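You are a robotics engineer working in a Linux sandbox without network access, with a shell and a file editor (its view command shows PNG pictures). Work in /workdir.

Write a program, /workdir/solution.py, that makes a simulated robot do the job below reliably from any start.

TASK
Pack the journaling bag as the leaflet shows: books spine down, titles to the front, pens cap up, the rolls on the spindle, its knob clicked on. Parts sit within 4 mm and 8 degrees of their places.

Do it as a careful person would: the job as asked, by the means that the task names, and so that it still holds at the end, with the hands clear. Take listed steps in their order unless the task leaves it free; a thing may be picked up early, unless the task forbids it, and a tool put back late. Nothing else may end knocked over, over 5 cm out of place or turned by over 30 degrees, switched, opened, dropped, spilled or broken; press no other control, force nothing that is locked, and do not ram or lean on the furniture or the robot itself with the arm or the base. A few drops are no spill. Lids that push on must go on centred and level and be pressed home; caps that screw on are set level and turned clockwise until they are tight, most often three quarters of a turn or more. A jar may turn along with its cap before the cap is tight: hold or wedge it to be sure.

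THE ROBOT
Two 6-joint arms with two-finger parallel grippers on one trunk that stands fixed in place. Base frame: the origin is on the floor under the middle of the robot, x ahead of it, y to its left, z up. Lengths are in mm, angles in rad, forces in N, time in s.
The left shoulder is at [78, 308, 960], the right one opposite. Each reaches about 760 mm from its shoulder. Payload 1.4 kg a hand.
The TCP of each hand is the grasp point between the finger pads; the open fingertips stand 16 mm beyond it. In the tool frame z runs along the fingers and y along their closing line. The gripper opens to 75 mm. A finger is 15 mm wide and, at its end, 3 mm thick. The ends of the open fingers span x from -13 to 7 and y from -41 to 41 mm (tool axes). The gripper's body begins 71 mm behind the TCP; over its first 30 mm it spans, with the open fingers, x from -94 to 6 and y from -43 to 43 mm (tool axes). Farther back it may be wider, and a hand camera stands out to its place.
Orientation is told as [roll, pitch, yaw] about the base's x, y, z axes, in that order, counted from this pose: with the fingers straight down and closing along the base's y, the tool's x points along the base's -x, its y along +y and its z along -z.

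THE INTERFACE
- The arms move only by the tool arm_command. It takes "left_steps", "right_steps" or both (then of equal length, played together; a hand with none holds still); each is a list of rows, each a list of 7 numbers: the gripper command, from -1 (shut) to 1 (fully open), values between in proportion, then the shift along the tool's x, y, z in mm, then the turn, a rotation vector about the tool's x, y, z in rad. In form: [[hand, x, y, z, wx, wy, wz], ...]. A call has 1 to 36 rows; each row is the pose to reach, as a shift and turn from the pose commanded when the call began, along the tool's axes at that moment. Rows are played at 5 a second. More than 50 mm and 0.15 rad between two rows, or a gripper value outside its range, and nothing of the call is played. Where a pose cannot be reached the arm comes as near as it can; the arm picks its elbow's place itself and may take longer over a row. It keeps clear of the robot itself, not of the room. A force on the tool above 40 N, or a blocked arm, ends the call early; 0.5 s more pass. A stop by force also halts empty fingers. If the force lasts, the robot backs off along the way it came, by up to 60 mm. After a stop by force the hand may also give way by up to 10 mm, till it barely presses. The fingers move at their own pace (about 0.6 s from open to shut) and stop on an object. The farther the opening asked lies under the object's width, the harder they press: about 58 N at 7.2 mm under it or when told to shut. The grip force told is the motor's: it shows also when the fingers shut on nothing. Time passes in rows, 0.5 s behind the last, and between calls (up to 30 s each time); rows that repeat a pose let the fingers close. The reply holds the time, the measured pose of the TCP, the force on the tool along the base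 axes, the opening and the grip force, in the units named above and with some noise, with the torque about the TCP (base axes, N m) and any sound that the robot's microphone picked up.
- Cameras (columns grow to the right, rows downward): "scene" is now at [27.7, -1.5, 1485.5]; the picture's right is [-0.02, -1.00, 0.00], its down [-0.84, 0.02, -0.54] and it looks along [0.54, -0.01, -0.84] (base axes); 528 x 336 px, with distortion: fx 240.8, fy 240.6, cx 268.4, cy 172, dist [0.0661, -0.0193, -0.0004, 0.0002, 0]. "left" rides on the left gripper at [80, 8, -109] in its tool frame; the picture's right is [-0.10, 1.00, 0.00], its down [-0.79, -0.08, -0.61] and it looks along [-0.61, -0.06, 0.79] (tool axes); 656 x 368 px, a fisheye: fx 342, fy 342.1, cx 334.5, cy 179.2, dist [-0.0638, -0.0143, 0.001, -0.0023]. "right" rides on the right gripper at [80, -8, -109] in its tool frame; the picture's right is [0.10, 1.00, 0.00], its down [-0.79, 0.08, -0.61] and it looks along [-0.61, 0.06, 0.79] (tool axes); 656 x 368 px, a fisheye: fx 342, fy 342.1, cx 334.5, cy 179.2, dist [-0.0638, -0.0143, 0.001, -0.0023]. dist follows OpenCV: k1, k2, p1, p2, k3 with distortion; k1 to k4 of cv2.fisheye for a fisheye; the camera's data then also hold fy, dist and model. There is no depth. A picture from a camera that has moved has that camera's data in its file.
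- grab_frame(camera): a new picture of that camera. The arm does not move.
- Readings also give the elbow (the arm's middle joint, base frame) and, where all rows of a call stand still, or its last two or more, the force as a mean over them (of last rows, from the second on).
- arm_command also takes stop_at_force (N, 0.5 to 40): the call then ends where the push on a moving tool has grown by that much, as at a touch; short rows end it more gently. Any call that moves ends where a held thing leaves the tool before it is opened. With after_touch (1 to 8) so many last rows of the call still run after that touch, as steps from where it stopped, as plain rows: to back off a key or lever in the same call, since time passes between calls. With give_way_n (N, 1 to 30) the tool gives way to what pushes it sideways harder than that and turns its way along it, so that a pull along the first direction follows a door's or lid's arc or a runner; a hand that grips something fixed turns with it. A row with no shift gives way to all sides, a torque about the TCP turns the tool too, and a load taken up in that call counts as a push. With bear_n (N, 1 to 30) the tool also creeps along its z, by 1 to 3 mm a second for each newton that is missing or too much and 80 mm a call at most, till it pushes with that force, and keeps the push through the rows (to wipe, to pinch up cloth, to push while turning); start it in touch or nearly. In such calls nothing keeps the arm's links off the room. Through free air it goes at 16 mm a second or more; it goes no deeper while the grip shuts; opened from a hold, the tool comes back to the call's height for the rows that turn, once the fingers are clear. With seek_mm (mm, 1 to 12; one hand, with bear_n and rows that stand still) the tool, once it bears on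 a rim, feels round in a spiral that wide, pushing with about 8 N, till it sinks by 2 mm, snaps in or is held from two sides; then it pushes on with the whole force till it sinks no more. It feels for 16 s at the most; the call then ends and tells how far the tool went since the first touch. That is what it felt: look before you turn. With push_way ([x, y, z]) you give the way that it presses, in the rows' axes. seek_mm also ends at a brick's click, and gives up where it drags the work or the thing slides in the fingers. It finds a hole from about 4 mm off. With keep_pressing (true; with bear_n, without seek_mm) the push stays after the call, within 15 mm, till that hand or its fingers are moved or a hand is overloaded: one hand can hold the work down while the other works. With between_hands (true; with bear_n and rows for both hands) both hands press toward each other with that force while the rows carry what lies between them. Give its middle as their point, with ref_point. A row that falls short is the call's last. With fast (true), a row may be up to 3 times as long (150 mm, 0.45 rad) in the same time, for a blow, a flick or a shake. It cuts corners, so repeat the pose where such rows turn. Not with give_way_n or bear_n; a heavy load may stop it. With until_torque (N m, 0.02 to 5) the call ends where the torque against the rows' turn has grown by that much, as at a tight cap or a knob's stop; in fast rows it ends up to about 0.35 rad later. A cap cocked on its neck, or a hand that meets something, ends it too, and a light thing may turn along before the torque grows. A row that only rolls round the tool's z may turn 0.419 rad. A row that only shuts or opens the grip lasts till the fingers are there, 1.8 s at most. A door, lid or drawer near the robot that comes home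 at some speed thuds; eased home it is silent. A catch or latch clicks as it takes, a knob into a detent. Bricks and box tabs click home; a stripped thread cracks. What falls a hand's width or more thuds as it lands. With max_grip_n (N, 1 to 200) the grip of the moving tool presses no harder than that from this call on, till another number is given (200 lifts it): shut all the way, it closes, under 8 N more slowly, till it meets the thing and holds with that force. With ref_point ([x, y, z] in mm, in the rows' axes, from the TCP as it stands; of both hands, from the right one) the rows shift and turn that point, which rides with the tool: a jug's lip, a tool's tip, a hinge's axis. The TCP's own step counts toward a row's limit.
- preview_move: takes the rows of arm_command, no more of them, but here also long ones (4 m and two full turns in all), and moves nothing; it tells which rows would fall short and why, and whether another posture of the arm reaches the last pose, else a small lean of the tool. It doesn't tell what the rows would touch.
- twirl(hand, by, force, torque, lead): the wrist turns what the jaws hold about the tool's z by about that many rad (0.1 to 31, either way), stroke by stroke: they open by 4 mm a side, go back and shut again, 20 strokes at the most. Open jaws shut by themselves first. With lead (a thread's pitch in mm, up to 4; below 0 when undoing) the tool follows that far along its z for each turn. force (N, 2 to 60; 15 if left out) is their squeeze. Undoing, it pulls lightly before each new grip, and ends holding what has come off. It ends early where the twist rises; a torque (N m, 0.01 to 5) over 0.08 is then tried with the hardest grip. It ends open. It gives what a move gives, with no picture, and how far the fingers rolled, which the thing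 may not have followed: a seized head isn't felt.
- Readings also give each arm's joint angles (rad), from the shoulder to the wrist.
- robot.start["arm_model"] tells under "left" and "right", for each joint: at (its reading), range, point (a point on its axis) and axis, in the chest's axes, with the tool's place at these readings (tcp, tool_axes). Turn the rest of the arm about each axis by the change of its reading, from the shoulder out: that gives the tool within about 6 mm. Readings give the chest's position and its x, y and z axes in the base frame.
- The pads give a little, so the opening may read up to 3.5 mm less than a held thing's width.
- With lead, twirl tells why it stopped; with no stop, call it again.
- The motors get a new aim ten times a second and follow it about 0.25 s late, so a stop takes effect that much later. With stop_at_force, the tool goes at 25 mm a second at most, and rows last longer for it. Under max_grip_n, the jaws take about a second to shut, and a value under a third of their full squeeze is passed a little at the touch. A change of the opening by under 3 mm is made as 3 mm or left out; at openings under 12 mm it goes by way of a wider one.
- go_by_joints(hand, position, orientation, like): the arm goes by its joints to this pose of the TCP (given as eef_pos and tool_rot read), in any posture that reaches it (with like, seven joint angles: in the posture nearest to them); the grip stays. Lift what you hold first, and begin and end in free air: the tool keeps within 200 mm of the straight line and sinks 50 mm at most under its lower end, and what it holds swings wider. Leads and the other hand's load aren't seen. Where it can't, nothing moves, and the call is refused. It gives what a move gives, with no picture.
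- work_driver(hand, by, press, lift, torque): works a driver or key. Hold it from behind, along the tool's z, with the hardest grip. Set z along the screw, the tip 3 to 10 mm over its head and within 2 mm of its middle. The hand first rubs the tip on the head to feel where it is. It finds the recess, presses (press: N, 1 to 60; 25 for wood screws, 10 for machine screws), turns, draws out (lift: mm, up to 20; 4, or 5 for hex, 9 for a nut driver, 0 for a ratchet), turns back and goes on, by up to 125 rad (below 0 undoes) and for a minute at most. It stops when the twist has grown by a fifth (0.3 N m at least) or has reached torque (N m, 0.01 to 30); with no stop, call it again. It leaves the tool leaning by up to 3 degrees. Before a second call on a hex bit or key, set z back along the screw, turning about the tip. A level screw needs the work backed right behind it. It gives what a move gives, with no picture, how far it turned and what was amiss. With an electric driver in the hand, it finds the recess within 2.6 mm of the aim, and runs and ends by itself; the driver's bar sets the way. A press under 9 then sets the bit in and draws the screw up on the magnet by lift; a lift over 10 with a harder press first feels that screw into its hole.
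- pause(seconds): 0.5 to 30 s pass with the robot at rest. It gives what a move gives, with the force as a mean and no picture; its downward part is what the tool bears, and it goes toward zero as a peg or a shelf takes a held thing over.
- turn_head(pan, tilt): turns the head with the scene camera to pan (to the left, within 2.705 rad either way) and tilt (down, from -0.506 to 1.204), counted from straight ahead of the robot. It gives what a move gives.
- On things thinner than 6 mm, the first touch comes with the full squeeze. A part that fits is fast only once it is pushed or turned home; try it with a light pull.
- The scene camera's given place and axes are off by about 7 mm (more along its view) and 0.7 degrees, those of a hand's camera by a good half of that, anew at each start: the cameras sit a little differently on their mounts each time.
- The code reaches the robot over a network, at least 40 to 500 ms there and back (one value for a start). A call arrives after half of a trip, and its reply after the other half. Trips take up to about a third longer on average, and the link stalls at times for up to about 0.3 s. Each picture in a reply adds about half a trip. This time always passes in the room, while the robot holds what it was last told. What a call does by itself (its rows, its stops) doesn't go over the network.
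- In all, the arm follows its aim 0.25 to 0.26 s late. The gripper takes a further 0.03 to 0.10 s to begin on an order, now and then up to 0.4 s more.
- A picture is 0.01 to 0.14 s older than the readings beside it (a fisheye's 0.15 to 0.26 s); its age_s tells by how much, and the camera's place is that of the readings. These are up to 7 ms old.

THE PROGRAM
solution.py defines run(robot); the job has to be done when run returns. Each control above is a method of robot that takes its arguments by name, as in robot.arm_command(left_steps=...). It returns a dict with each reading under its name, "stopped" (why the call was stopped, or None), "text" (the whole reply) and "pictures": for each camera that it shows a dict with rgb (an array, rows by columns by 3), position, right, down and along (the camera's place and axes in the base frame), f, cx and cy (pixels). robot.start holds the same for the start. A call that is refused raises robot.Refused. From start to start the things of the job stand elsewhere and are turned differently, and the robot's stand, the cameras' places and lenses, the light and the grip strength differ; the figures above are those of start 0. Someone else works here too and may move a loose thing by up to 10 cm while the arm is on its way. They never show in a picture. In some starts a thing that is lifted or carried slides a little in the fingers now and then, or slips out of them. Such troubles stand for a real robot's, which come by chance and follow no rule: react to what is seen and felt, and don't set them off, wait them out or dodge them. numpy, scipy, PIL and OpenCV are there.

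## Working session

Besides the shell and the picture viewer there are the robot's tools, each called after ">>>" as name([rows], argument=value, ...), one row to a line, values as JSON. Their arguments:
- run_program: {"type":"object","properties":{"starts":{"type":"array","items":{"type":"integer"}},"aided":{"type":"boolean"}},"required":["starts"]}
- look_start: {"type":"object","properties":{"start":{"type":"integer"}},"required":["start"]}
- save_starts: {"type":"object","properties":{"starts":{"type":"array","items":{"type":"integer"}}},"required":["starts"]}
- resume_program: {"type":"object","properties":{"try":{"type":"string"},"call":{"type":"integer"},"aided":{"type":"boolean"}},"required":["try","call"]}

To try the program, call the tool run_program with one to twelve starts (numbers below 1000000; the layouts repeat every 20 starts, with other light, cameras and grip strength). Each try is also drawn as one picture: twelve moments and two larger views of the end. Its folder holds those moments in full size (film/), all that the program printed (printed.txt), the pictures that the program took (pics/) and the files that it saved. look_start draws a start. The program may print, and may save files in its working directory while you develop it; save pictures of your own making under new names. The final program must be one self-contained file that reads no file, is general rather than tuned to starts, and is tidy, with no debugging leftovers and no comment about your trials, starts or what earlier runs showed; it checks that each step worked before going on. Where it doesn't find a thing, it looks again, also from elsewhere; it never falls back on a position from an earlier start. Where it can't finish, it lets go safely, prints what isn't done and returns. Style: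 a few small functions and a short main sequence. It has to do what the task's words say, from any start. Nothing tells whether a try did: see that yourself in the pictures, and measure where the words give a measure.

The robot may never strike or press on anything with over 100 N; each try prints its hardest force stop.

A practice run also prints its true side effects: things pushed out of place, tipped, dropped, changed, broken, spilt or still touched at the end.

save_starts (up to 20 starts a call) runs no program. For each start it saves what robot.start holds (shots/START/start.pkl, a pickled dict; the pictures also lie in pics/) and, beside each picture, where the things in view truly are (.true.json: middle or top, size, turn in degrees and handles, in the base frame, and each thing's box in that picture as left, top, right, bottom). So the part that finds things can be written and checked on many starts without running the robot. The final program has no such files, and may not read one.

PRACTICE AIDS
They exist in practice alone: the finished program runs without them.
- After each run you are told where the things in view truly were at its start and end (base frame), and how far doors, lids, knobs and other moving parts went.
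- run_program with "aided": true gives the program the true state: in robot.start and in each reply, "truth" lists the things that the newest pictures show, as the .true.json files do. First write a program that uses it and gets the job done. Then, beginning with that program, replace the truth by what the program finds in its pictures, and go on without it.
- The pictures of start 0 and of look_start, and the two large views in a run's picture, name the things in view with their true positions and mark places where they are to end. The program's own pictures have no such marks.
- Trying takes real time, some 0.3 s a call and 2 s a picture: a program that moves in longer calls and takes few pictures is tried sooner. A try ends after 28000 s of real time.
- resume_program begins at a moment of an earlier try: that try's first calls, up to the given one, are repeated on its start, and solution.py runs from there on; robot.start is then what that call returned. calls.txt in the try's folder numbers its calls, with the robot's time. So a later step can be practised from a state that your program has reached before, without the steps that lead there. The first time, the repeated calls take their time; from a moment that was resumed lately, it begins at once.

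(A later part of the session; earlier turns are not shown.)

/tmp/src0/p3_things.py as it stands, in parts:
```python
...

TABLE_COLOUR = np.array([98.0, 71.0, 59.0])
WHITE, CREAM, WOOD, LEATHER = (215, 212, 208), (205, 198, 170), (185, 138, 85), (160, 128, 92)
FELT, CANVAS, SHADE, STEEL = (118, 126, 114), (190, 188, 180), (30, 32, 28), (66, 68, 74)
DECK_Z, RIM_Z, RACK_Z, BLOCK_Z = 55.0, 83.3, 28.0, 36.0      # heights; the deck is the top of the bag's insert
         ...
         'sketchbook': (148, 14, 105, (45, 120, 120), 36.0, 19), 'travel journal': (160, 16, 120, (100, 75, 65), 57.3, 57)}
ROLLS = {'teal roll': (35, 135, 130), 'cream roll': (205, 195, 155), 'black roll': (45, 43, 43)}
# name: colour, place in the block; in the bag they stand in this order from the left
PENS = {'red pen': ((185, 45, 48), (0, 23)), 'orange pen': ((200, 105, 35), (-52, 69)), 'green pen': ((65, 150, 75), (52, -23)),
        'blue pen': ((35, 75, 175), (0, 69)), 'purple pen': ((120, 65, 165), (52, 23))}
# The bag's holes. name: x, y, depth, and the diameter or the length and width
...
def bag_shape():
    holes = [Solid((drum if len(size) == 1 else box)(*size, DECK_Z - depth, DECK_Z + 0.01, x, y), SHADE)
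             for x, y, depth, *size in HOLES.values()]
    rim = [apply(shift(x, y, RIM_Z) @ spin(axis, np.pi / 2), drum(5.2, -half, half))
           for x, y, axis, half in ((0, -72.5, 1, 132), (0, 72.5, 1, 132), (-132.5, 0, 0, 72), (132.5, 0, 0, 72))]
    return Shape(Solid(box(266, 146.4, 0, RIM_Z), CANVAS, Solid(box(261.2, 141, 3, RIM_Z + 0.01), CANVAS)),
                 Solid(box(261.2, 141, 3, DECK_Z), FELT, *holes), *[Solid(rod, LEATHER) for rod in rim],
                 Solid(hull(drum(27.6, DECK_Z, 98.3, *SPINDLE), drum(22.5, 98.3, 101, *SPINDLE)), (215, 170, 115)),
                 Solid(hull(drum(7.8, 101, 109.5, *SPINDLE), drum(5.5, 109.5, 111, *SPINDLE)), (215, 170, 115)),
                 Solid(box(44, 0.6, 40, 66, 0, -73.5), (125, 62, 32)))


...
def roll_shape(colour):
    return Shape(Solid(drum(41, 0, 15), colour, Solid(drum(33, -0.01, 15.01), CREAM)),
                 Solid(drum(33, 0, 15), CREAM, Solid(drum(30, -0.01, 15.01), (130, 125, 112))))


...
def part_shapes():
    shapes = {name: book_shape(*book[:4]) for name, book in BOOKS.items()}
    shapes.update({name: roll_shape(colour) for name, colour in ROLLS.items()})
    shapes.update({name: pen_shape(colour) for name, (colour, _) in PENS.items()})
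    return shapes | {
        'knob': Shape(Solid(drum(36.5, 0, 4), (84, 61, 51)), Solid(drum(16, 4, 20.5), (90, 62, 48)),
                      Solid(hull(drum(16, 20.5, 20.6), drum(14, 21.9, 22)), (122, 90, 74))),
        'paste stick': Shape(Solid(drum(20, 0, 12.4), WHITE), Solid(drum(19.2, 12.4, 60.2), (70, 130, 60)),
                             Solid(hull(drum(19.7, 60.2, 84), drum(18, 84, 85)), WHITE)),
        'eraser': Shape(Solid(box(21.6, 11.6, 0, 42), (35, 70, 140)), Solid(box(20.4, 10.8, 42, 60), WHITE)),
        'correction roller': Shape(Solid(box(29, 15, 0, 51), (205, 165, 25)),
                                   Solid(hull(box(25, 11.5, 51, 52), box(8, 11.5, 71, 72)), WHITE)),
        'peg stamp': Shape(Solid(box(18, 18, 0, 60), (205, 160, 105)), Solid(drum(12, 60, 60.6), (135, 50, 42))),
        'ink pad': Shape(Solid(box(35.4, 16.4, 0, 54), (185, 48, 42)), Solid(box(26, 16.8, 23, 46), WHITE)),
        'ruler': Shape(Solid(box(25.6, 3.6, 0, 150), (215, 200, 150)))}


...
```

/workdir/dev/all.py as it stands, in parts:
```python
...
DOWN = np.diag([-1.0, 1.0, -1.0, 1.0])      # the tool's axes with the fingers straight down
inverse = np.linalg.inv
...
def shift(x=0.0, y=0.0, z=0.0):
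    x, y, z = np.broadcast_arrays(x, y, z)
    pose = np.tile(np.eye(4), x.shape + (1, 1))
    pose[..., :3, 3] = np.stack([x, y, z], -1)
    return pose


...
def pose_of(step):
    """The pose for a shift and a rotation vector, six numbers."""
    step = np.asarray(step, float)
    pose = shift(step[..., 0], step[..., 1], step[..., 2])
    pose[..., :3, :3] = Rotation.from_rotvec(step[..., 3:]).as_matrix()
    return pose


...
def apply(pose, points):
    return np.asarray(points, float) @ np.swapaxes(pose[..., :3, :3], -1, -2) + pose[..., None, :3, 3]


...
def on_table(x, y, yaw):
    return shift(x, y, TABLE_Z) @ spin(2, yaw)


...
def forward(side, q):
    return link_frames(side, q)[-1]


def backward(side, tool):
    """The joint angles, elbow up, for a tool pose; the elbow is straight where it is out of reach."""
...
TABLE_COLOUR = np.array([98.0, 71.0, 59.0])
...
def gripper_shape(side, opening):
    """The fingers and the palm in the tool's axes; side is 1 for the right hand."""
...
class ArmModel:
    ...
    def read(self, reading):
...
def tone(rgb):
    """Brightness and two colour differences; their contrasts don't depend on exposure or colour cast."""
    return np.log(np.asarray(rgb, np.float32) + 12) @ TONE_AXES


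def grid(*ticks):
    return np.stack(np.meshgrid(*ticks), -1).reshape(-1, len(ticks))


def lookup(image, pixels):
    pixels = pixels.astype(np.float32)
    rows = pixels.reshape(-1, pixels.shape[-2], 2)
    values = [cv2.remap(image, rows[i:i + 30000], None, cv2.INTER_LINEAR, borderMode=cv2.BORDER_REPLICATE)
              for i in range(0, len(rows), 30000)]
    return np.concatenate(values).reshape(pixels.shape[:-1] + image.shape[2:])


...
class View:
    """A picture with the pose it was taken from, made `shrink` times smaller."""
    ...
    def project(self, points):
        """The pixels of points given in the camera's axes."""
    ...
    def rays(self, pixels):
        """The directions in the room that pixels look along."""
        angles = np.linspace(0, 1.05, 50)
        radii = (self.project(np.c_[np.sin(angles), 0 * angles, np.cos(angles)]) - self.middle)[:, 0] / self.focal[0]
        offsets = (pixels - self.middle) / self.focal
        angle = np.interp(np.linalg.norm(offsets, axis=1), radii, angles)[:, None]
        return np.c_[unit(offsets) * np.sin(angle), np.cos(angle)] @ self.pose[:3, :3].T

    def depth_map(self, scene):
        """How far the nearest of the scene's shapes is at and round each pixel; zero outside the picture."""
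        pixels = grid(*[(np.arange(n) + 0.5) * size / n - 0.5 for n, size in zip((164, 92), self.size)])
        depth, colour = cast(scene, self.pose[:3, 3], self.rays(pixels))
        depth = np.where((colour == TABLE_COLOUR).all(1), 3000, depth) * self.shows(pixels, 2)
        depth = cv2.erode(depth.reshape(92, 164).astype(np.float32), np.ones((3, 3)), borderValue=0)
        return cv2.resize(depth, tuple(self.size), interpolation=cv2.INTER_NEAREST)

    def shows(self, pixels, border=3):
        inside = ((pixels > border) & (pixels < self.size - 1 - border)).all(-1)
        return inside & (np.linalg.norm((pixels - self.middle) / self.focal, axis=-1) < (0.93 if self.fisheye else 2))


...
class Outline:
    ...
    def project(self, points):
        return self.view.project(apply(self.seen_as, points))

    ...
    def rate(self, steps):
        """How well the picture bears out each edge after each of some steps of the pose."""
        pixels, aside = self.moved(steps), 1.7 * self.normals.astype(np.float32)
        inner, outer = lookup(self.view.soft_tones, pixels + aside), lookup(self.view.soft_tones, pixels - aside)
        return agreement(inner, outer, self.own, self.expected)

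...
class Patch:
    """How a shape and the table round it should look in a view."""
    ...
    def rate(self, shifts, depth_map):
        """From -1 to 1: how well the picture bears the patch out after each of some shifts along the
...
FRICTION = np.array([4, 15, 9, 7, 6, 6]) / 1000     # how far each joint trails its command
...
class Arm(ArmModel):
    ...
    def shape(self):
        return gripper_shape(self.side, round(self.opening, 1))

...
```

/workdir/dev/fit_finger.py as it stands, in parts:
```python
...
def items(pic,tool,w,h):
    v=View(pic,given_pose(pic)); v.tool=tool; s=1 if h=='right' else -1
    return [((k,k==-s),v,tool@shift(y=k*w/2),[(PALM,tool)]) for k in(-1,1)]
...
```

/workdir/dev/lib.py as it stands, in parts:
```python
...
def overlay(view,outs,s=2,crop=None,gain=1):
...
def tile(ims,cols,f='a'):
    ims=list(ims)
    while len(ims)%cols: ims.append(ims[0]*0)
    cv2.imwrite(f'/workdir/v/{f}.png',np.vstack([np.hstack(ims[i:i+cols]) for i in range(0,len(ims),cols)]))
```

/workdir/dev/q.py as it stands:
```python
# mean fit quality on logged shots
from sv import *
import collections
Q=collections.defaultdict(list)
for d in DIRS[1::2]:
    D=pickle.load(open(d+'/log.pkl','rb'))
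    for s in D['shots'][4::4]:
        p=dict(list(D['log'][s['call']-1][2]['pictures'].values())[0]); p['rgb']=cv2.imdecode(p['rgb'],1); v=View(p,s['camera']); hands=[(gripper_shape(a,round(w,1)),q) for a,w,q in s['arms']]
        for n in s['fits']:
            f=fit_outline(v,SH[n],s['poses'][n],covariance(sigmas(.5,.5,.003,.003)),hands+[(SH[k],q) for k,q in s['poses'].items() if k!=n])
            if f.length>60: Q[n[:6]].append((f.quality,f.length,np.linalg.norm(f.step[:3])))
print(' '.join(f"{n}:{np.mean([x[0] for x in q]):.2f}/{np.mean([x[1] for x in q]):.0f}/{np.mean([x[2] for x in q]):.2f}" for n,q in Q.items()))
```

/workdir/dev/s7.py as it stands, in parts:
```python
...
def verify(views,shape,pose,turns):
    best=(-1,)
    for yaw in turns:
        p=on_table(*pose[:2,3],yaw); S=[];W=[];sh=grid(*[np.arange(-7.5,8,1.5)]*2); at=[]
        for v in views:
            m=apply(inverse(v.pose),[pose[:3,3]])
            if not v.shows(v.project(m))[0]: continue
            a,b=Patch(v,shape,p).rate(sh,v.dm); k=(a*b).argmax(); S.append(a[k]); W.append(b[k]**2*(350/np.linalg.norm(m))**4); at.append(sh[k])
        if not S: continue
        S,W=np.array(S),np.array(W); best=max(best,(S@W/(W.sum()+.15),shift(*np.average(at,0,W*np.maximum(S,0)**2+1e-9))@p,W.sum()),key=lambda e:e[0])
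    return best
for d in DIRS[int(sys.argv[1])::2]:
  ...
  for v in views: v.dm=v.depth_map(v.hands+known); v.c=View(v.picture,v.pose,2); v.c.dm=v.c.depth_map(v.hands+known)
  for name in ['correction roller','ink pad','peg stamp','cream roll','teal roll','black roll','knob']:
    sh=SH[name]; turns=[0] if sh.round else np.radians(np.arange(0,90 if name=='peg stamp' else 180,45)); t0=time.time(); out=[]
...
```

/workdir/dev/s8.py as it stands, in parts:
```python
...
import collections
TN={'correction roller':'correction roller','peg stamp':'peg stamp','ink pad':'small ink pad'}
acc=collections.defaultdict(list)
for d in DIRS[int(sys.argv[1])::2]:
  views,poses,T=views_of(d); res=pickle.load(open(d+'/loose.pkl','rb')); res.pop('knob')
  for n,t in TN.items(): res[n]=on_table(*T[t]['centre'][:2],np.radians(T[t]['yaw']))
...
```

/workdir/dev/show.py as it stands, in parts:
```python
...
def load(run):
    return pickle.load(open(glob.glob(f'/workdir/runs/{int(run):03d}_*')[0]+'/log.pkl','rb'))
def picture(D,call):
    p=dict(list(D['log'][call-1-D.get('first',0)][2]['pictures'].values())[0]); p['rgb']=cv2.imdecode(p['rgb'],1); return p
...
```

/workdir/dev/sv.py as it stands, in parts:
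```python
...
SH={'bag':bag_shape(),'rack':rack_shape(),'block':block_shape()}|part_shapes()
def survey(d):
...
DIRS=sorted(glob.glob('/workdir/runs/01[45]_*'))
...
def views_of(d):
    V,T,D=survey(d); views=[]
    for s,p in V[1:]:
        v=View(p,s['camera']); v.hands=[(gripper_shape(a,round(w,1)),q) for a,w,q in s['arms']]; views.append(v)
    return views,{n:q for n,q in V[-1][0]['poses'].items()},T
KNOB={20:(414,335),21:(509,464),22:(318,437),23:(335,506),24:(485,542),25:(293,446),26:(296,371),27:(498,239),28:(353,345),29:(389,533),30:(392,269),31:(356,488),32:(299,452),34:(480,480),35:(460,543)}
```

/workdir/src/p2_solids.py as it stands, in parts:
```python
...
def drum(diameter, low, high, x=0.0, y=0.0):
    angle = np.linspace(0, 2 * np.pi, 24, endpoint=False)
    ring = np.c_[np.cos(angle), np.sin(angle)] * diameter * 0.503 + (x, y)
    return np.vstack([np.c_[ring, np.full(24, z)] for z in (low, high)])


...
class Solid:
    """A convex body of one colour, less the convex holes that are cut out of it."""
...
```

```bash
cd /workdir; export OMP_NUM_THREADS=1 OPENBLAS_NUM_THREADS=1; python - <<'E'
s=open('src/p3_things.py').read()
for a,b in [("[98.0, 71.0, 59.0]","[98.0, 78.0, 67.0]"),
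("(215, 212, 208), (205, 198, 170), (185, 138, 85), (160, 128, 92)","(238, 234, 230), (228, 218, 200), (160, 118, 76), (142, 118, 94)"),
("(118, 126, 114), (190, 188, 180), (30, 32, 28), (66, 68, 74)","(98, 102, 96), (210, 202, 192), (42, 42, 40), (76, 78, 84)"),
("(35, 135, 130), 'cream roll': (205, 195, 155), 'black roll': (45, 43, 43)","(60, 125, 128), 'cream roll': (204, 196, 178), 'black roll': (62, 60, 61)"),
("(185, 45, 48), (0, 23)","(185, 62, 58), (0, 23)"),("(200, 105, 35)","(198, 112, 50)"),("(65, 150, 75)","(85, 145, 88)"),("(35, 75, 175)","(58, 92, 168)"),("(120, 65, 165)","(118, 77, 155)"),
("(215, 170, 115)","(210, 165, 118)"),("(130, 125, 112)","(160, 152, 148)"),("(70, 130, 60)","(88, 128, 66)"),("(35, 70, 140)","(58, 78, 130)"),("(205, 165, 25)","(185, 145, 40)"),
("(205, 160, 105)), Solid(drum(12, 60, 60.6), (135, 50, 42))","(205, 162, 122)), Solid(drum(12, 60, 60.6), (155, 82, 60))"),("(185, 48, 42)","(180, 56, 50)"),("(215, 200, 150)","(255, 245, 200)"),
("(84, 61, 51)), Solid(drum(16, 4, 20.5), (90, 62, 48)","(85, 68, 59)), Solid(drum(16, 4, 20.5), (120, 92, 73)"),("(122, 90, 74)","(124, 99, 84)")]:
    assert a in s,a
    s=s.replace(a,b)
open('src/p3_things.py','w').write(s)
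E
cd dev; python q.py; sed -i "s/^  for name in \['correction roller','ink pad','peg stamp','cream roll','teal roll','black roll','knob'\]:/  for name in sys.argv[2].split(','):/; s/return best/return best/" s7.py; (python s7.py 0 'peg stamp,knob,ink pad' > /tmp/o1 & python s7.py 1 'peg stamp,knob,ink pad' > /tmp/o2; wait); cat /tmp/o1 /tmp/o2 | sed 's/  \([a-z]\)/|\1/g; s/ [0-9]*+[0-9]*s//2g' | paste - -
```

```text
bag:0.58/2177/0.21 rack:0.43/399/0.31 block:0.49/422/0.25 ticket:0.48/739/0.22 pocket:0.35/709/0.39 eraser:0.53/209/0.30 paste :0.49/257/0.17 ruler:0.47/297/0.10 red pe:0.59/395/0.13
start20	|peg st 4+0s 0.29*#6 0.20@433,199#1|knob   0.30@775,-453#3 0.30@442,357#1|ink pa 0.55*#0 0.34@474,-195#8
start22	|peg st 4+0s 0.45*#0 0.26@451,-376#8|knob   0.45*#0 0.29@509,74#4|ink pa 0.22@387,-88#2 0.16@277,-301#6
start24	|peg st 4+0s 0.34*#2 0.26@376,-339#1|knob   0.37@405,178#2 0.36*#1|ink pa 0.56*#0 0.26@331,-294#5
start26	|peg st 4+0s 0.53*#0 0.29@337,125#7|knob   0.34@514,-203#1 0.31@682,606#0|ink pa 0.60*#0 0.29@380,-91#6
start28	|peg st 4+0s 0.28*#7 0.23@342,5#1|knob   0.43*#3 0.34@451,215#4|ink pa 0.55*#0 0.39@410,-154#9
start30	|peg st 4+0s 0.30*#3 0.24@338,53#7|knob   0.32@389,-407#5 0.31@667,-509#6|ink pa 0.61*#0 0.32@465,-216#4
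start32	|peg st 3+0s 0.28@397,-322#1 0.26*#3|knob   0.47*#0 0.38@248,181#1|ink pa 0.61*#0 0.22@359,-224#3
start35	|peg st 4+0s 0.50*#0 0.29@435,377#2|knob   0.42*#0 0.33@549,198#9|ink pa 0.45*#0 0.24@465,-290#6
start21	|peg st 4+0s 0.33*#4 0.23@431,167#3|knob   0.36*#0 0.32@524,474#3|ink pa 0.58*#0 0.30@369,-252#1
start23	|peg st 4+0s 0.31@346,350#7 0.30@349,191#3|knob   0.34*#7 0.27@569,-352#3|ink pa 0.59*#0 0.27@386,-38#4
start25	|peg st 3+0s 0.25@393,-370#6 0.24@306,306#1|knob   0.49*#0 0.32@402,325#2|ink pa 0.70*#0 0.25@500,-232#1
start27	|peg st 4+0s 0.39*#4 0.28@451,147#1|knob   0.44*#0 0.32@390,586#3|ink pa 0.51*#0 0.44@424,-161#2
start29	|peg st 4+0s 0.36*#1 0.25@321,198#0|knob   0.31@520,-244#0 0.30@461,419#7|ink pa 0.65*#0 0.20@399,2#4
start31	|peg st 4+0s 0.42*#0 0.25@478,-376#6|knob   0.53*#0 0.31@693,607#1|ink pa 0.72*#0 0.37*#2
start34	|peg st 4+0s 0.50*#1 0.25@374,146#3|knob   0.40*#1 0.28@495,489#7|ink pa 0.54*#0 0.32@486,-113#9
```

```bash
cd /workdir/dev; export OMP_NUM_THREADS=1 OPENBLAS_NUM_THREADS=1; cat > s9.py <<'E'
from sv import *
TN={'correction roller':'correction roller','peg stamp':'peg stamp','ink pad':'small ink pad'}
ims=[]
for st,name in ((23,'peg stamp'),(25,'peg stamp'),(32,'peg stamp'),(28,'peg stamp'),(30,'peg stamp'),(22,'ink pad'),(30,'knob'),(29,'knob')):
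    d=[x for x in DIRS if x.endswith(str(st))][0]; views,poses,T=views_of(d); known=[(SH[n],q) for n,q in poses.items()]; sh=SH[name]
    pose=on_table(*KNOB[st],0) if name=='knob' else on_table(*T[TN[name]]['centre'][:2],np.radians(T[TN[name]]['yaw'])); R=[]
    for v in views:
        m=apply(inverse(v.pose),[pose[:3,3]+sh.centre])
        if not v.shows(v.project(m))[0]: continue
        s=grid(*[np.arange(-12,12.1,1.5)]*2); a,b=Patch(v,sh,pose).rate(s,v.depth_map(v.hands+known)); k=(a*b).argmax(); w=b[k]**2*(350/np.linalg.norm(m))**4
        im=np.ascontiguousarray(overlay(v,[],2,(v.project(m)[0],76),1.4)); cv2.putText(im,f'{st} {a[k]:.2f} w{w:.2f} {s[k][0]:.0f},{s[k][1]:.0f}',(2,12),0,.4,(0,255,255),1); R.append((w,im))
    R=[im for w,im in sorted(R,key=lambda e:-e[0])[:5]]; ims+=R+[np.zeros((152,152,3),np.uint8)]*(5-len(R))
tile(ims,10)
E
python s9.py
```

```text
(no output)
```

View /workdir/v/a.png

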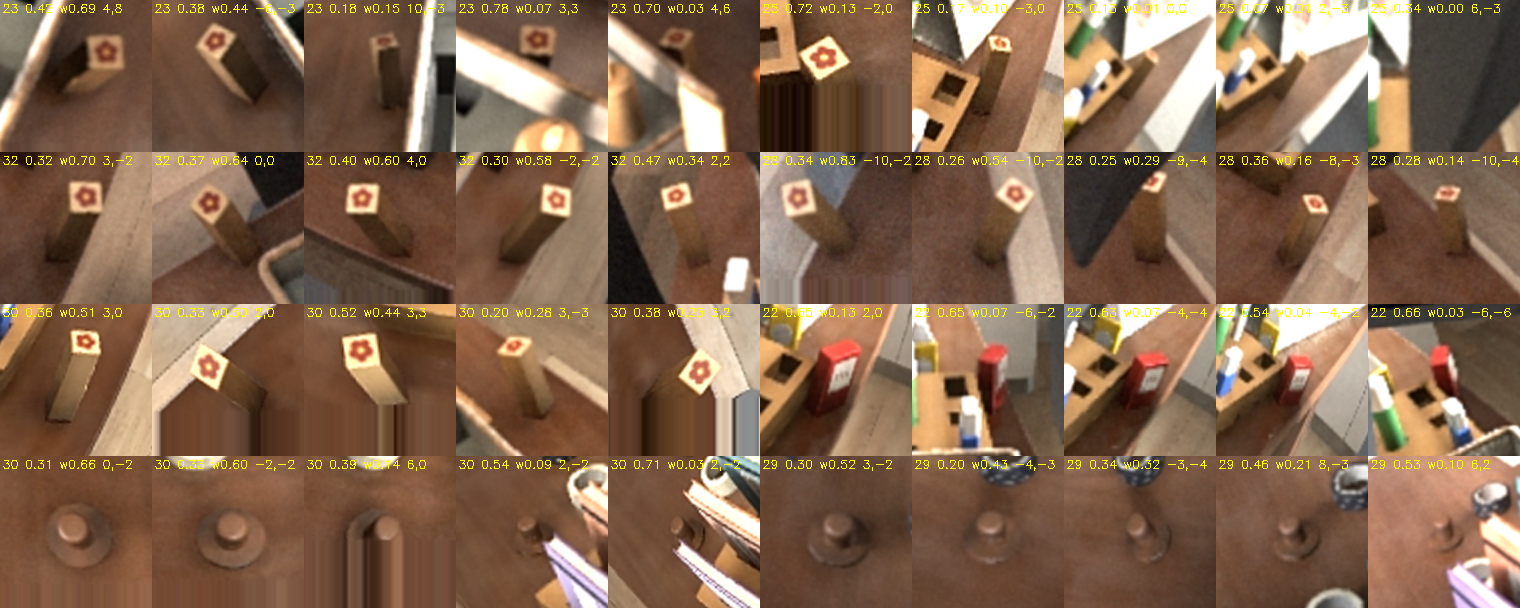

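```bash
cd /workdir/dev; export OMP_NUM_THREADS=1 OPENBLAS_NUM_THREADS=1; cat > c1.py <<'E'
from sv import *
ims=[]
X,Y,Z=np.arange(900,150,-10.),np.arange(760,-760,-10.),np.arange(760,1020,10.)
P=np.stack(np.meshgrid(X,Y,Z,indexing='ij'),-1); 
def bare(v,dm):
    t=cv2.GaussianBlur(v.tones,(0,0),1.5); ref=tone(TABLE_COLOUR); o=t[dm>2000][::20]
    for r in (1,.5,.3):
        n=np.linalg.norm((o-ref)*(.5,1,1),axis=1)<r
        if n.sum()>50: ref=np.median(o[n],0)
    m=np.linalg.norm((t-ref)/(.75,.3,.4),axis=-1)<1
    return cv2.erode(m.astype(np.uint8),np.ones((5,5)))>0
for d in [DIRS[i] for i in (0,1,3,7,9,14)]:
    V,T,D=survey(d); views,poses,T=views_of(d); h=View(V[0][1],V[0][0]['camera']); h.hands=views[0].hands[:1]+[(gripper_shape(a,round(w,1)),q) for a,w,q in V[0][0]['arms']]
    known=[(SH[n],q) for n,q in poses.items()]; votes=np.zeros(P.shape[:3]); seen=votes.copy(); t0=time.time()
    for v in views+[h]:
        hd=v.depth_map(v.hands); dm=v.depth_map(known); b=bare(v,np.minimum(dm,hd))
        if d==DIRS[0] and len(ims)<0: pass
        far=np.where(hd<2000,0,np.where(dm<2000,dm+15,3000*b)).astype(np.float32)
        c=apply(inverse(v.pose),P.reshape(-1,3)).reshape(len(X),-1,3); px=v.project(c); ok=v.shows(px)
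        votes+=(ok*(lookup(far,px)>np.linalg.norm(c,axis=-1))).reshape(votes.shape); seen+=(ok*(lookup(hd,px)>2000)).reshape(votes.shape)
    solid=(votes<2)&(votes<.34*seen+.01); H=np.cumprod(solid,-1).sum(-1)*10
    im=cv2.resize(cv2.applyColorMap(np.clip(H,0,255).astype(np.uint8),cv2.COLORMAP_JET),None,fx=4,fy=4,interpolation=cv2.INTER_NEAREST)
    for t in list(T.values()): cv2.circle(im,(int((765-t['centre'][1])*.4),int((905-t['centre'][0])*.4)),3,(255,255,255),-1)
    for p in pickle.load(open(d+'/loose.pkl','rb')).values(): cv2.circle(im,(int((765-p[1,3])*.4),int((905-p[0,3])*.4)),5,(255,0,255),1)
    cv2.putText(im,f'{d[-2:]} {time.time()-t0:.0f}s',(2,14),0,.5,(0,0,0),2); ims.append(im)
tile(ims,2)
E
python c1.py
```

```text
(no output)
```

View /workdir/v/a.png

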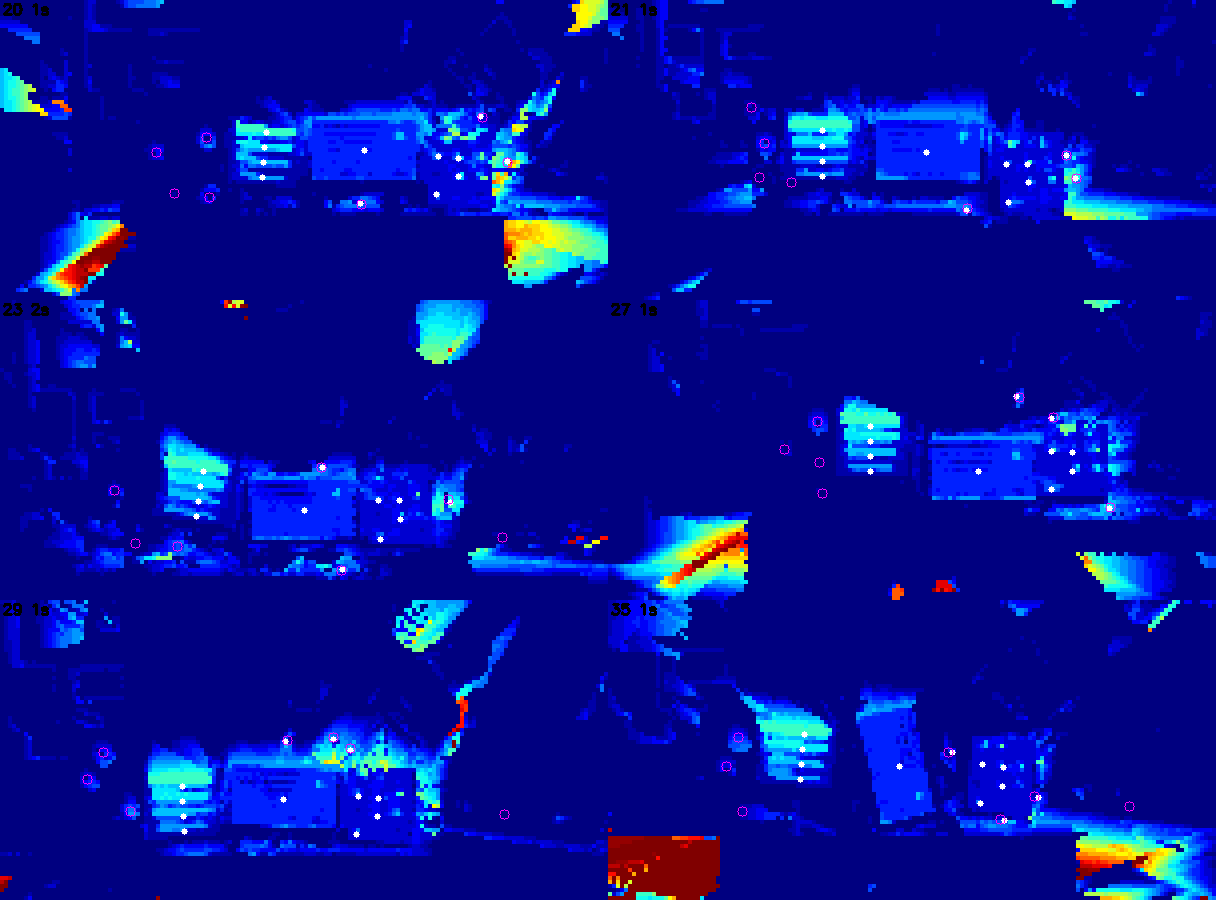

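```bash
cd /workdir/dev; export OMP_NUM_THREADS=1 OPENBLAS_NUM_THREADS=1; cat > c2.py <<'E'
from sv import *
ims=[]
for i in (0,1,14):
    d=DIRS[i]; views,poses,T=views_of(d); known=[(SH[n],q) for n,q in poses.items()]
    for v in (views[8],views[16],views[18],views[19]):
        t=cv2.GaussianBlur(v.tones,(0,0),1.5); dm=v.depth_map(known+v.hands); ref=tone(TABLE_COLOUR); o=t[dm>2000][::20]
        for r in (1,.5,.3):
            n=np.linalg.norm((o-ref)*(.5,1,1),axis=1)<r
            if n.sum()>50: ref=np.median(o[n],0)
        m=np.linalg.norm((t-ref)/(.75,.3,.4),axis=-1)<1; im=np.ascontiguousarray(v.rgb[...,::-1].astype(np.uint8)); im[m]=im[m]//2+(0,100,0); im=cv2.resize(im[::-1,::-1],None,fx=.58,fy=.58); cv2.putText(im,str(ref),(2,14),0,.5,(0,255,255),1); ims.append(im)
tile(ims,4); print(tone(TABLE_COLOUR))
E
python c2.py
```

```text
[4.53 0.36 0.42]
```

View /workdir/v/a.png

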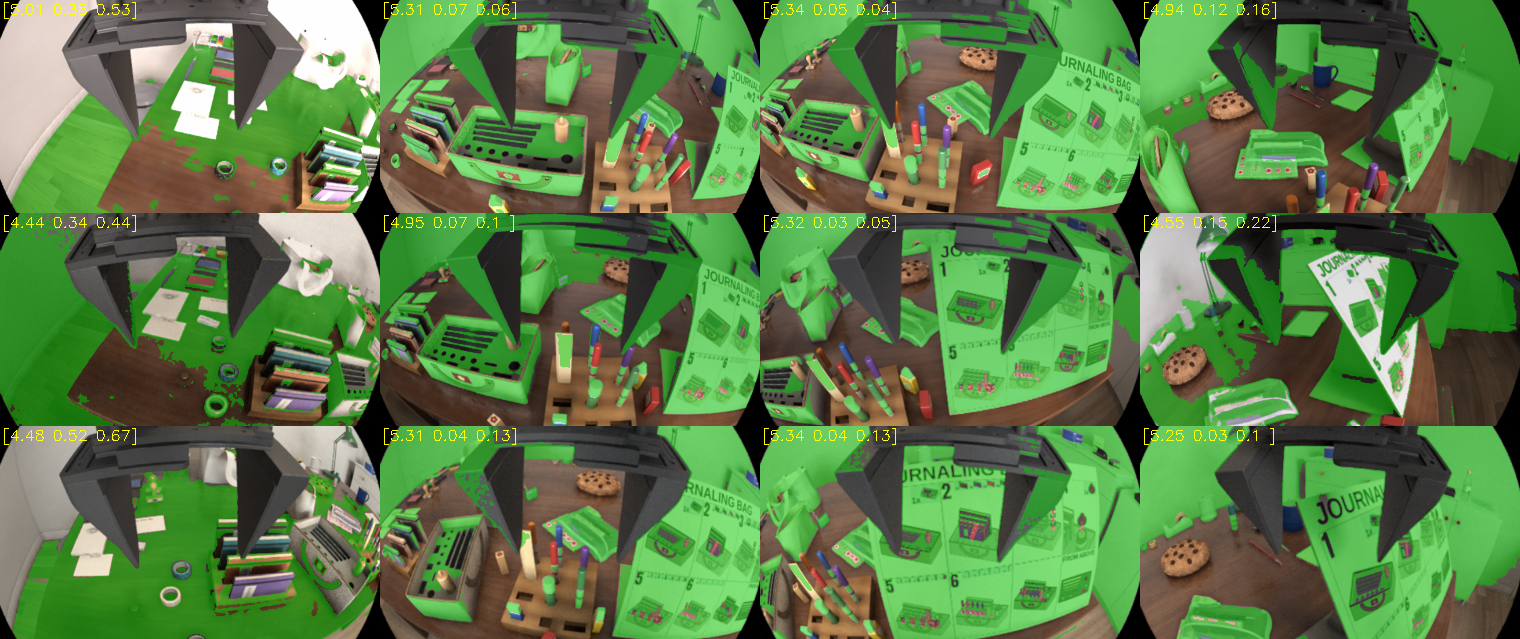

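```bash
cd /workdir/dev; export OMP_NUM_THREADS=1 OPENBLAS_NUM_THREADS=1; python - <<'E'
s=open('c1.py').read()
a=s.index("def bare"); b=s.index("for d in")
s=s[:a]+'''def bare(v,dm):
    t=cv2.GaussianBlur(v.tones,(0,0),1.5)
    return cv2.erode(((t[...,1]+t[...,2]>0.55)&(t[...,1]<1.2)).astype(np.uint8),np.ones((5,5)))>0
'''+s[b:]
s=s.replace("np.arange(760,1020,10.)","np.arange(760,1060,10.)").replace("np.clip(H,0,255)","np.clip(H*.85,0,255)")
open('c1.py','w').write(s)
E
python c1.py
```

```text
(no output)
```

View /workdir/v/a.png

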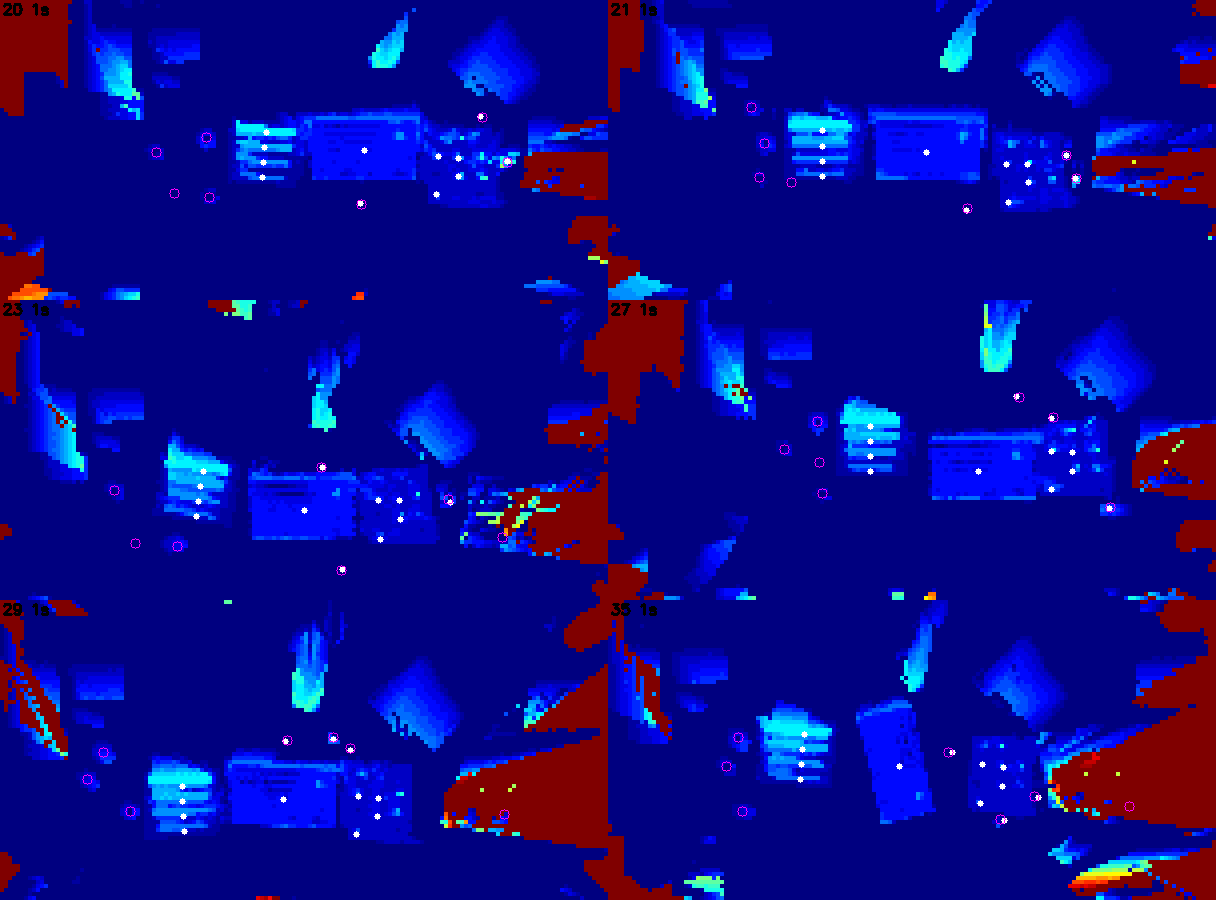

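```bash
cd /workdir/dev; export OMP_NUM_THREADS=1 OPENBLAS_NUM_THREADS=1; cat > c3.py <<'E'
from sv import *
d=DIRS[1]; V,T,D=survey(d); views,poses,T=views_of(d); h=View(V[0][1],V[0][0]['camera'])
ims=[np.ascontiguousarray(v.picture['rgb'][::-1,::-1,::-1]) for v in (views[19],views[17],views[15],views[18])]
tile(ims,2)
E
python c3.py
```

```text
(no output)
```

View /workdir/v/a.png

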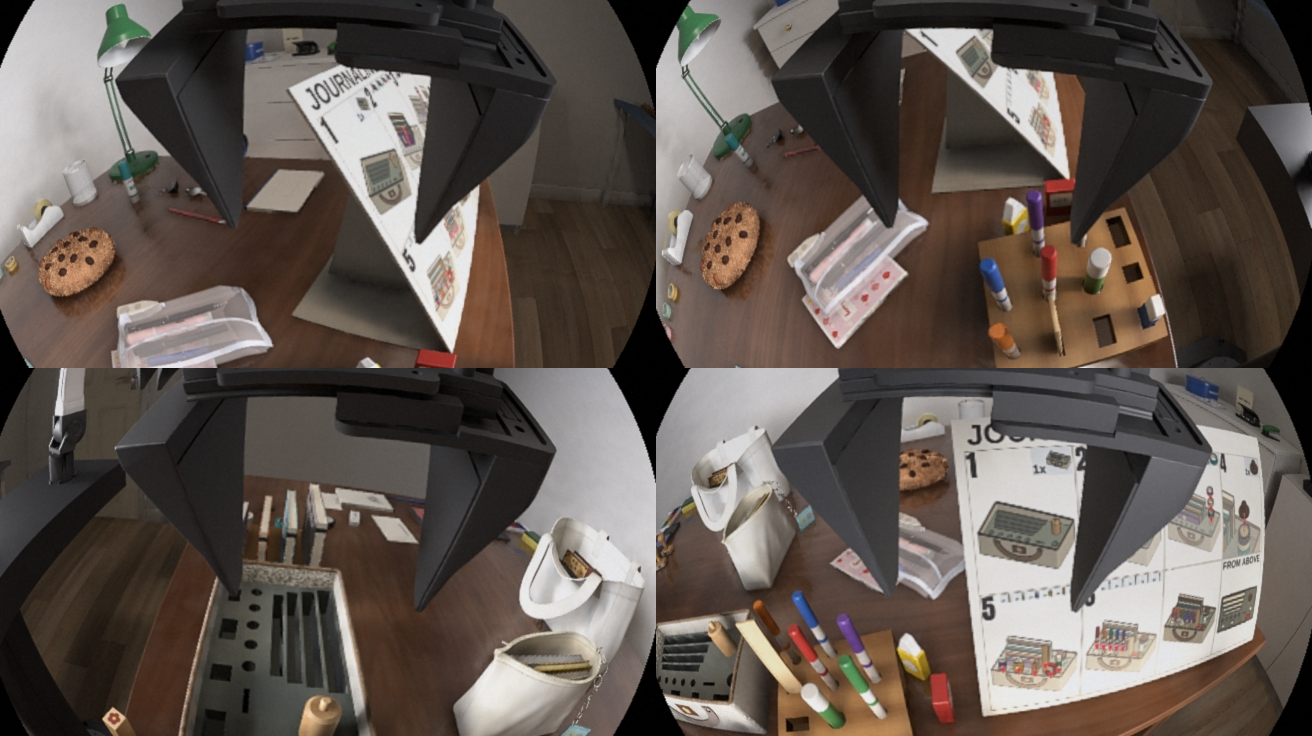

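```bash
cd /workdir/dev; export OMP_NUM_THREADS=1 OPENBLAS_NUM_THREADS=1; cat > c3.py <<'E'
from sv import *
d=DIRS[1]; views,poses,T=views_of(d)
def tri(*obs):
    A=np.zeros((3,3)); b=np.zeros(3)
    for i,x,y in obs:
        v=views[i]; r=v.rays(np.array([[655.-x,367.-y]]))[0]; M=np.eye(3)-np.outer(r,r); A+=M; b+=M@v.pose[:3,3]
    return np.linalg.solve(A,b)
print(tri((19,289,88),(18,295,53)),tri((19,452,351),(18,327,348),(17,413,179)))
print('pouch near top',tri((15,478,297),(18,100,150)))
for v in views[10:]: print(v.hands[1][1][:3,3],v.pose[:3,3])
print(poses['block'][:3,3],poses['bag'][:3,3])
E
python c3.py
```

```text
[ 585.18 -464.17 1014.65] [ 436.88 -443.52  759.09]
pouch near top [ 589.07 -219.66  970.25]
[462.75 -76.4  985.79] [ 365.3  -140.72 1054.22]
[438.17 -42.54 992.67] [ 339.19    4.27 1063.34]
[ 434.81 -304.36 1005.11] [ 352.18 -355.66 1092.07]
[ 488.83 -109.61  990.51] [ 486.88 -216.38 1066.28]
[ 390.45  -88.5  1018.85] [ 309.06 -140.93 1107.16]
[ 528.88 -151.6   991.4 ] [ 501.81 -259.05 1061.34]
[ 383.14 -249.68 1015.4 ] [ 286.76 -255.23 1104.22]
[ 522.99 -250.81 1011.32] [ 511.22 -175.72 1118.09]
[ 386.   -440.8  1015.22] [ 292.69 -418.49 1104.37]
[ 523.92 -347.03  995.22] [ 488.37 -241.65 1064.38]
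[ 471.76 -285.48  750.06] [526.33 -33.85 750.03]
```

```bash
cd /workdir/dev; export OMP_NUM_THREADS=1 OPENBLAS_NUM_THREADS=1; cat jm.py | head -30; cat > l1.py <<'E'
from lib import *
def rd(r,a):
    p=shift(*r[a+'_eef_pos']); p[:3,:3]=Rotation.from_euler('xyz',r[a+'_tool_rot']).as_matrix(); return p@DOWN
R=[]
for d in sorted(glob.glob('/workdir/runs/015_*')):
    D=pickle.load(open(d+'/log.pkl','rb')); cmd={a:rd(D['start'],a) for a in ('left','right')}
    for i,(w,k,r) in enumerate(D['log'],1):
        if w!='arm_command': continue
        a='left' if 'left_steps' in k else 'right'; s=1 if a=='right' else -1
        rows=cmd[a]@pose_of(np.array(k[a+'_steps'])[:,1:]); way=np.linalg.norm(rows[-1][:3,3]-cmd[a][:3,3]); cmd[a]=rows[-1]; got=rd(r,a); q=backward(s,got)
        lag=backward(s,rows[-1])-q; ex=lag-np.clip(lag,-FRICTION,FRICTION)
        if way>60 and len(rows)<36: R.append(np.r_[(forward(s,q+ex)-got)[:3,3],ex*1e3,q[2],r[a+'_gripper_width'],r[a+'_force']])
        if r['stopped']: cmd[a]=got
R=np.array(R)
for n,m in (('open',R[:,10]>70),('other',R[:,10]<70)):
    print(n,m.sum()); print(np.percentile(R[m],[0,5,50,95,100],axis=0).round(1))
E
python l1.py
```

```text
# fit of a friction model to logged moves
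from lib import *
from scipy.optimize import least_squares
def rd(r,a):
    p=shift(*r[a+'_eef_pos']); p[:3,:3]=Rotation.from_euler('xyz',r[a+'_tool_rot']).as_matrix(); return p@DOWN
def records(D,a):
    s=1 if a=='right' else -1; C=rd(D['start'],a); q=backward(s,C); rec=[]
    for i,(w,k,r) in enumerate(D['log'],1):
        if w!='arm_command' or a+'_steps' not in k: continue
        if 'bear_n' in k or r['stopped']: break
        st=np.array(k[a+'_steps']); rows=C@pose_of(st[:,1:]); C=rows[-1]; q2=backward(s,rd(r,a))
        rec.append(dict(i=i,rows=rows,q0=q,q=q2,held=st[-1,0]==-1,F=r[a+'_force'],grip=len(st)==3 and np.abs(st[:,1:]).max()<1e-6)); q=q2
    return s,rec
def levers(side,q):
    sh,el,wr,tool=link_frames(side,q); hand=apply(tool,[(-44,0,-100)])[...,0,:]; ow=spin(2,side*q[...,0])[...,:3,:2]
    o=[np.einsum('...i,...ij->...j',p-arm_base(side)[:3,3],ow) for p in (el[...,:3,3],wr[...,:3,3],hand)]
    z=0*o[0][...,0]
    return np.stack([z,(o[0][...,0]+o[2][...,0])/700,(o[2][...,0]-o[0][...,0])/400,(o[2][...,0]-o[1][...,0])/200,o[2][...,1]/200,z],-1)
def predict(s,rec,x):
    E=arm_base(s)@shift(400,0,-50); E=E@pose_of(x[:6])@inverse(E); out=[]
    allq=backward(s,E@np.concatenate([r['rows'] for r in rec])); L=levers(s,allq); c=allq+L*x[12:18]; F=np.abs(x[6:12]+np.abs(L)*x[18:24]); n=0
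    for r in rec:
        q=r['q0']
        for k in range(n,n+len(r['rows'])): q=np.clip(q,c[k]-F[k],c[k]+F[k])
        n+=len(r['rows']); out.append(q)
    return np.array(out)
if __name__=='__main__':
  np.set_printoptions(precision=1); R=[]
  for f in sorted(glob.glob('/workdir/runs/014*/log.pkl')):
    D=pickle.load(open(f,'rb'))
open 164
[[ -1.4  -2.8  -1.5  -6.4  -7.6 -17.1  -6.5  -8.4  -9.7   0.6  74.9  -4.2  -2.6  -2.3]
 [ -0.7  -0.9  -0.4  -4.5  -1.   -7.9  -0.4  -5.3  -6.2   0.9  74.9  -2.9  -1.7  -1.8]
 [  0.   -0.    0.    0.    0.    0.    0.    0.    0.    1.3  75.   -0.2  -0.1   0. ]
 [  1.5   1.    2.1   2.5   0.5   2.7   1.3   3.8   5.2   1.8  75.1   2.1   1.5   1.5]
 [  2.2   1.7   3.4   6.5   4.3   6.4   5.3   8.   10.1   2.   75.1   2.8   3.    2.4]]
other 135
[[-38.4 -19.4 -51.3 -12.7 -19.9 -21.5 -16.8 -13.9 -19.4   0.4   2.4  -4.7  -3.6  -3.7]
 [ -1.   -0.9  -1.9  -2.  -11.8  -7.9  -5.7  -4.8  -3.1   0.5   9.2  -1.8  -1.9  -1.5]
 [  0.1   0.    0.    0.    0.    0.    0.    0.    0.    1.3  19.5   0.1   0.1   0.1]
 [  1.2   1.1   5.4   1.6   4.6   6.9   7.6   3.8   3.2   2.1  36.    2.8   1.5   1.6]
 [  2.4  23.9   7.9   8.7  71.6  85.4 134.6  16.9  10.    2.4  38.    4.3   4.3  10.5]]
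```

```bash
cd /workdir; tail -qn1 runs/015_*/printed.txt | cut -c1-200; tail -n3 runs/015_start28/calls.txt | cut -c1-200; grep -c . runs/015_start28/calls.txt; grep -A12 "====" runs/015_start35/notes.txt | grep -A12 eraser | head -20 | cut -c1-200; tail -n 32 runs/015_start35/notes.txt | grep -v "^   " | cut -c1-160 | head -0; grep -B3 -A1 "left xyz" runs/015_start35/notes.txt | cut -c1-170 | sed -n 10,22p
```

```text
end real 1483s cpu 52s rss 307 {'arm_command': 1218, 'turn_head': 1, 'grab_frame': 204}
end real 1473s cpu 50s rss 296 {'arm_command': 1236, 'turn_head': 2, 'grab_frame': 178}
end real 1449s cpu 47s rss 309 {'arm_command': 1206, 'turn_head': 1, 'grab_frame': 189}
end real 1391s cpu 49s rss 299 {'arm_command': 1139, 'turn_head': 2, 'grab_frame': 194}
end real 1611s cpu 52s rss 296 {'arm_command': 1353, 'turn_head': 2, 'grab_frame': 199}
end real 775s cpu 30s rss 278 {'arm_command': 623, 'turn_head': 2, 'grab_frame': 113}
end real 1759s cpu 50s rss 302 {'arm_command': 1485, 'turn_head': 2, 'grab_frame': 218}
288 715.1 s arm_command
289 717.3 s arm_command
290 717.5 s grab_frame
290
[128] ==== eraser left 2.5 w22 [-0.  -4.  52.9] [ 0.   0.5 -0.9]
[130] look l bag:0.37/949/2.0 block:0.51/844/2.7 eraser:0.49/234/0.5
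[132] look l bag:0.37/611/1.9 block:0.38/1028/2.1 eraser:0.52/246/0.7
[134] put cost [1.4] gap 10 opening 18.8
[136] look l bag:0.31/2506/1.4 block:0.47/236/1.2 eraser:0.38/220/0.2
[136] above xyz [ 4.9 -2.2 49.9] deg [ 0.6 -1.1  0.8] F [ 3.6 -0.2 -0.5]
[136] tilt -1.980590400124202 [1. 1.] [8. 8.]
[138] look l bag:0.34/2605/2.4 block:0.47/185/0.3 eraser:0.46/230/0.9
[141] TRIAL eraser 7 4 no 
   hover xyz [-3.   7.9 24.9] deg [-3.7  8.5  0.2] F [ 2.2 -0.4  5. ] 
   touch xyz [-4.8  6.6 22.5] deg [-6.7  9.7  0.3] F [-2.1  0.1 13.1] 
   pulled xyz [-4.3  8.8 22.6] deg [-7.1 10.8  0.6] F [-5.3  1.7 10.3] 
   end xyz [-6.1 10.7 23. ] deg [2.9 2.3 0.3] F [-1.7  0.4 14. ]
--
[169] ==== paste stick right 1.0 w20 [-1.  -0.3 78.9] [ 0.1  0.  -1. ]
[173] look r bag:0.44/327/3.0 block:0.49/1075/2.2 paste :0.51/189/0.4
[175] look r bag:0.42/160/0.8 block:0.47/1147/1.0 paste :0.44/271/0.1
[177] put cost [0.1] gap 0 opening 18.6
[179] look r bag:0.47/2956/0.1 rack:0.50/455/0.4 paste :0.37/268/1.3
[179] above xyz [-7.4 -2.3 49.3] deg [-0.3  0.8 -0.4] F [ 1.2 -0.4  0.9]
[128] left xyz [1.  0.4 4.2] deg [3.5 4.  0.5] F 
[128] ==== eraser left 2.5 w22 [-0.  -4.  52.9] [ 0.   0.5 -0.9]
--
   end xyz [-2.4 -0.2 -5.5] deg [-0.2  0.7 -0. ] F [-2.2 -2.1  2.4]
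[166] down xyz [-2.6 -0.3 16.7] deg [-0.1  0.7 -0. ] F [-3.2 -1.8  0.1]
[169] look l bag:0.51/2358/2.4 rack:0.50/155/0.1 block:0.45/92/0.4 eraser:0.40/180/1.2
[169] left xyz [-1.4 -0.  14.1] deg [ 0.4 -0.8 -0.6] F 
[169] ==== paste stick right 1.0 w20 [-1.  -0.3 78.9] [ 0.1  0.  -1. ]
--
   end xyz [ -0.2  -1.  -11.6] deg [ 0.4 -0.7 -0.3] F [ 0.5 -0.2 -0.5]
[209] down xyz [ 0.3 -0.4 -1.3] deg [ 0.3 -0.1 -0.3] F [-0.6 -1.1  4.3]
[212] look r bag:0.44/2955/1.3 rack:0.47/574/0.2 paste :0.55/141/2.1
[212] left xyz [ 0.5 -0.2  2. ] deg [-0.2  1.1 -0. ] F 
```

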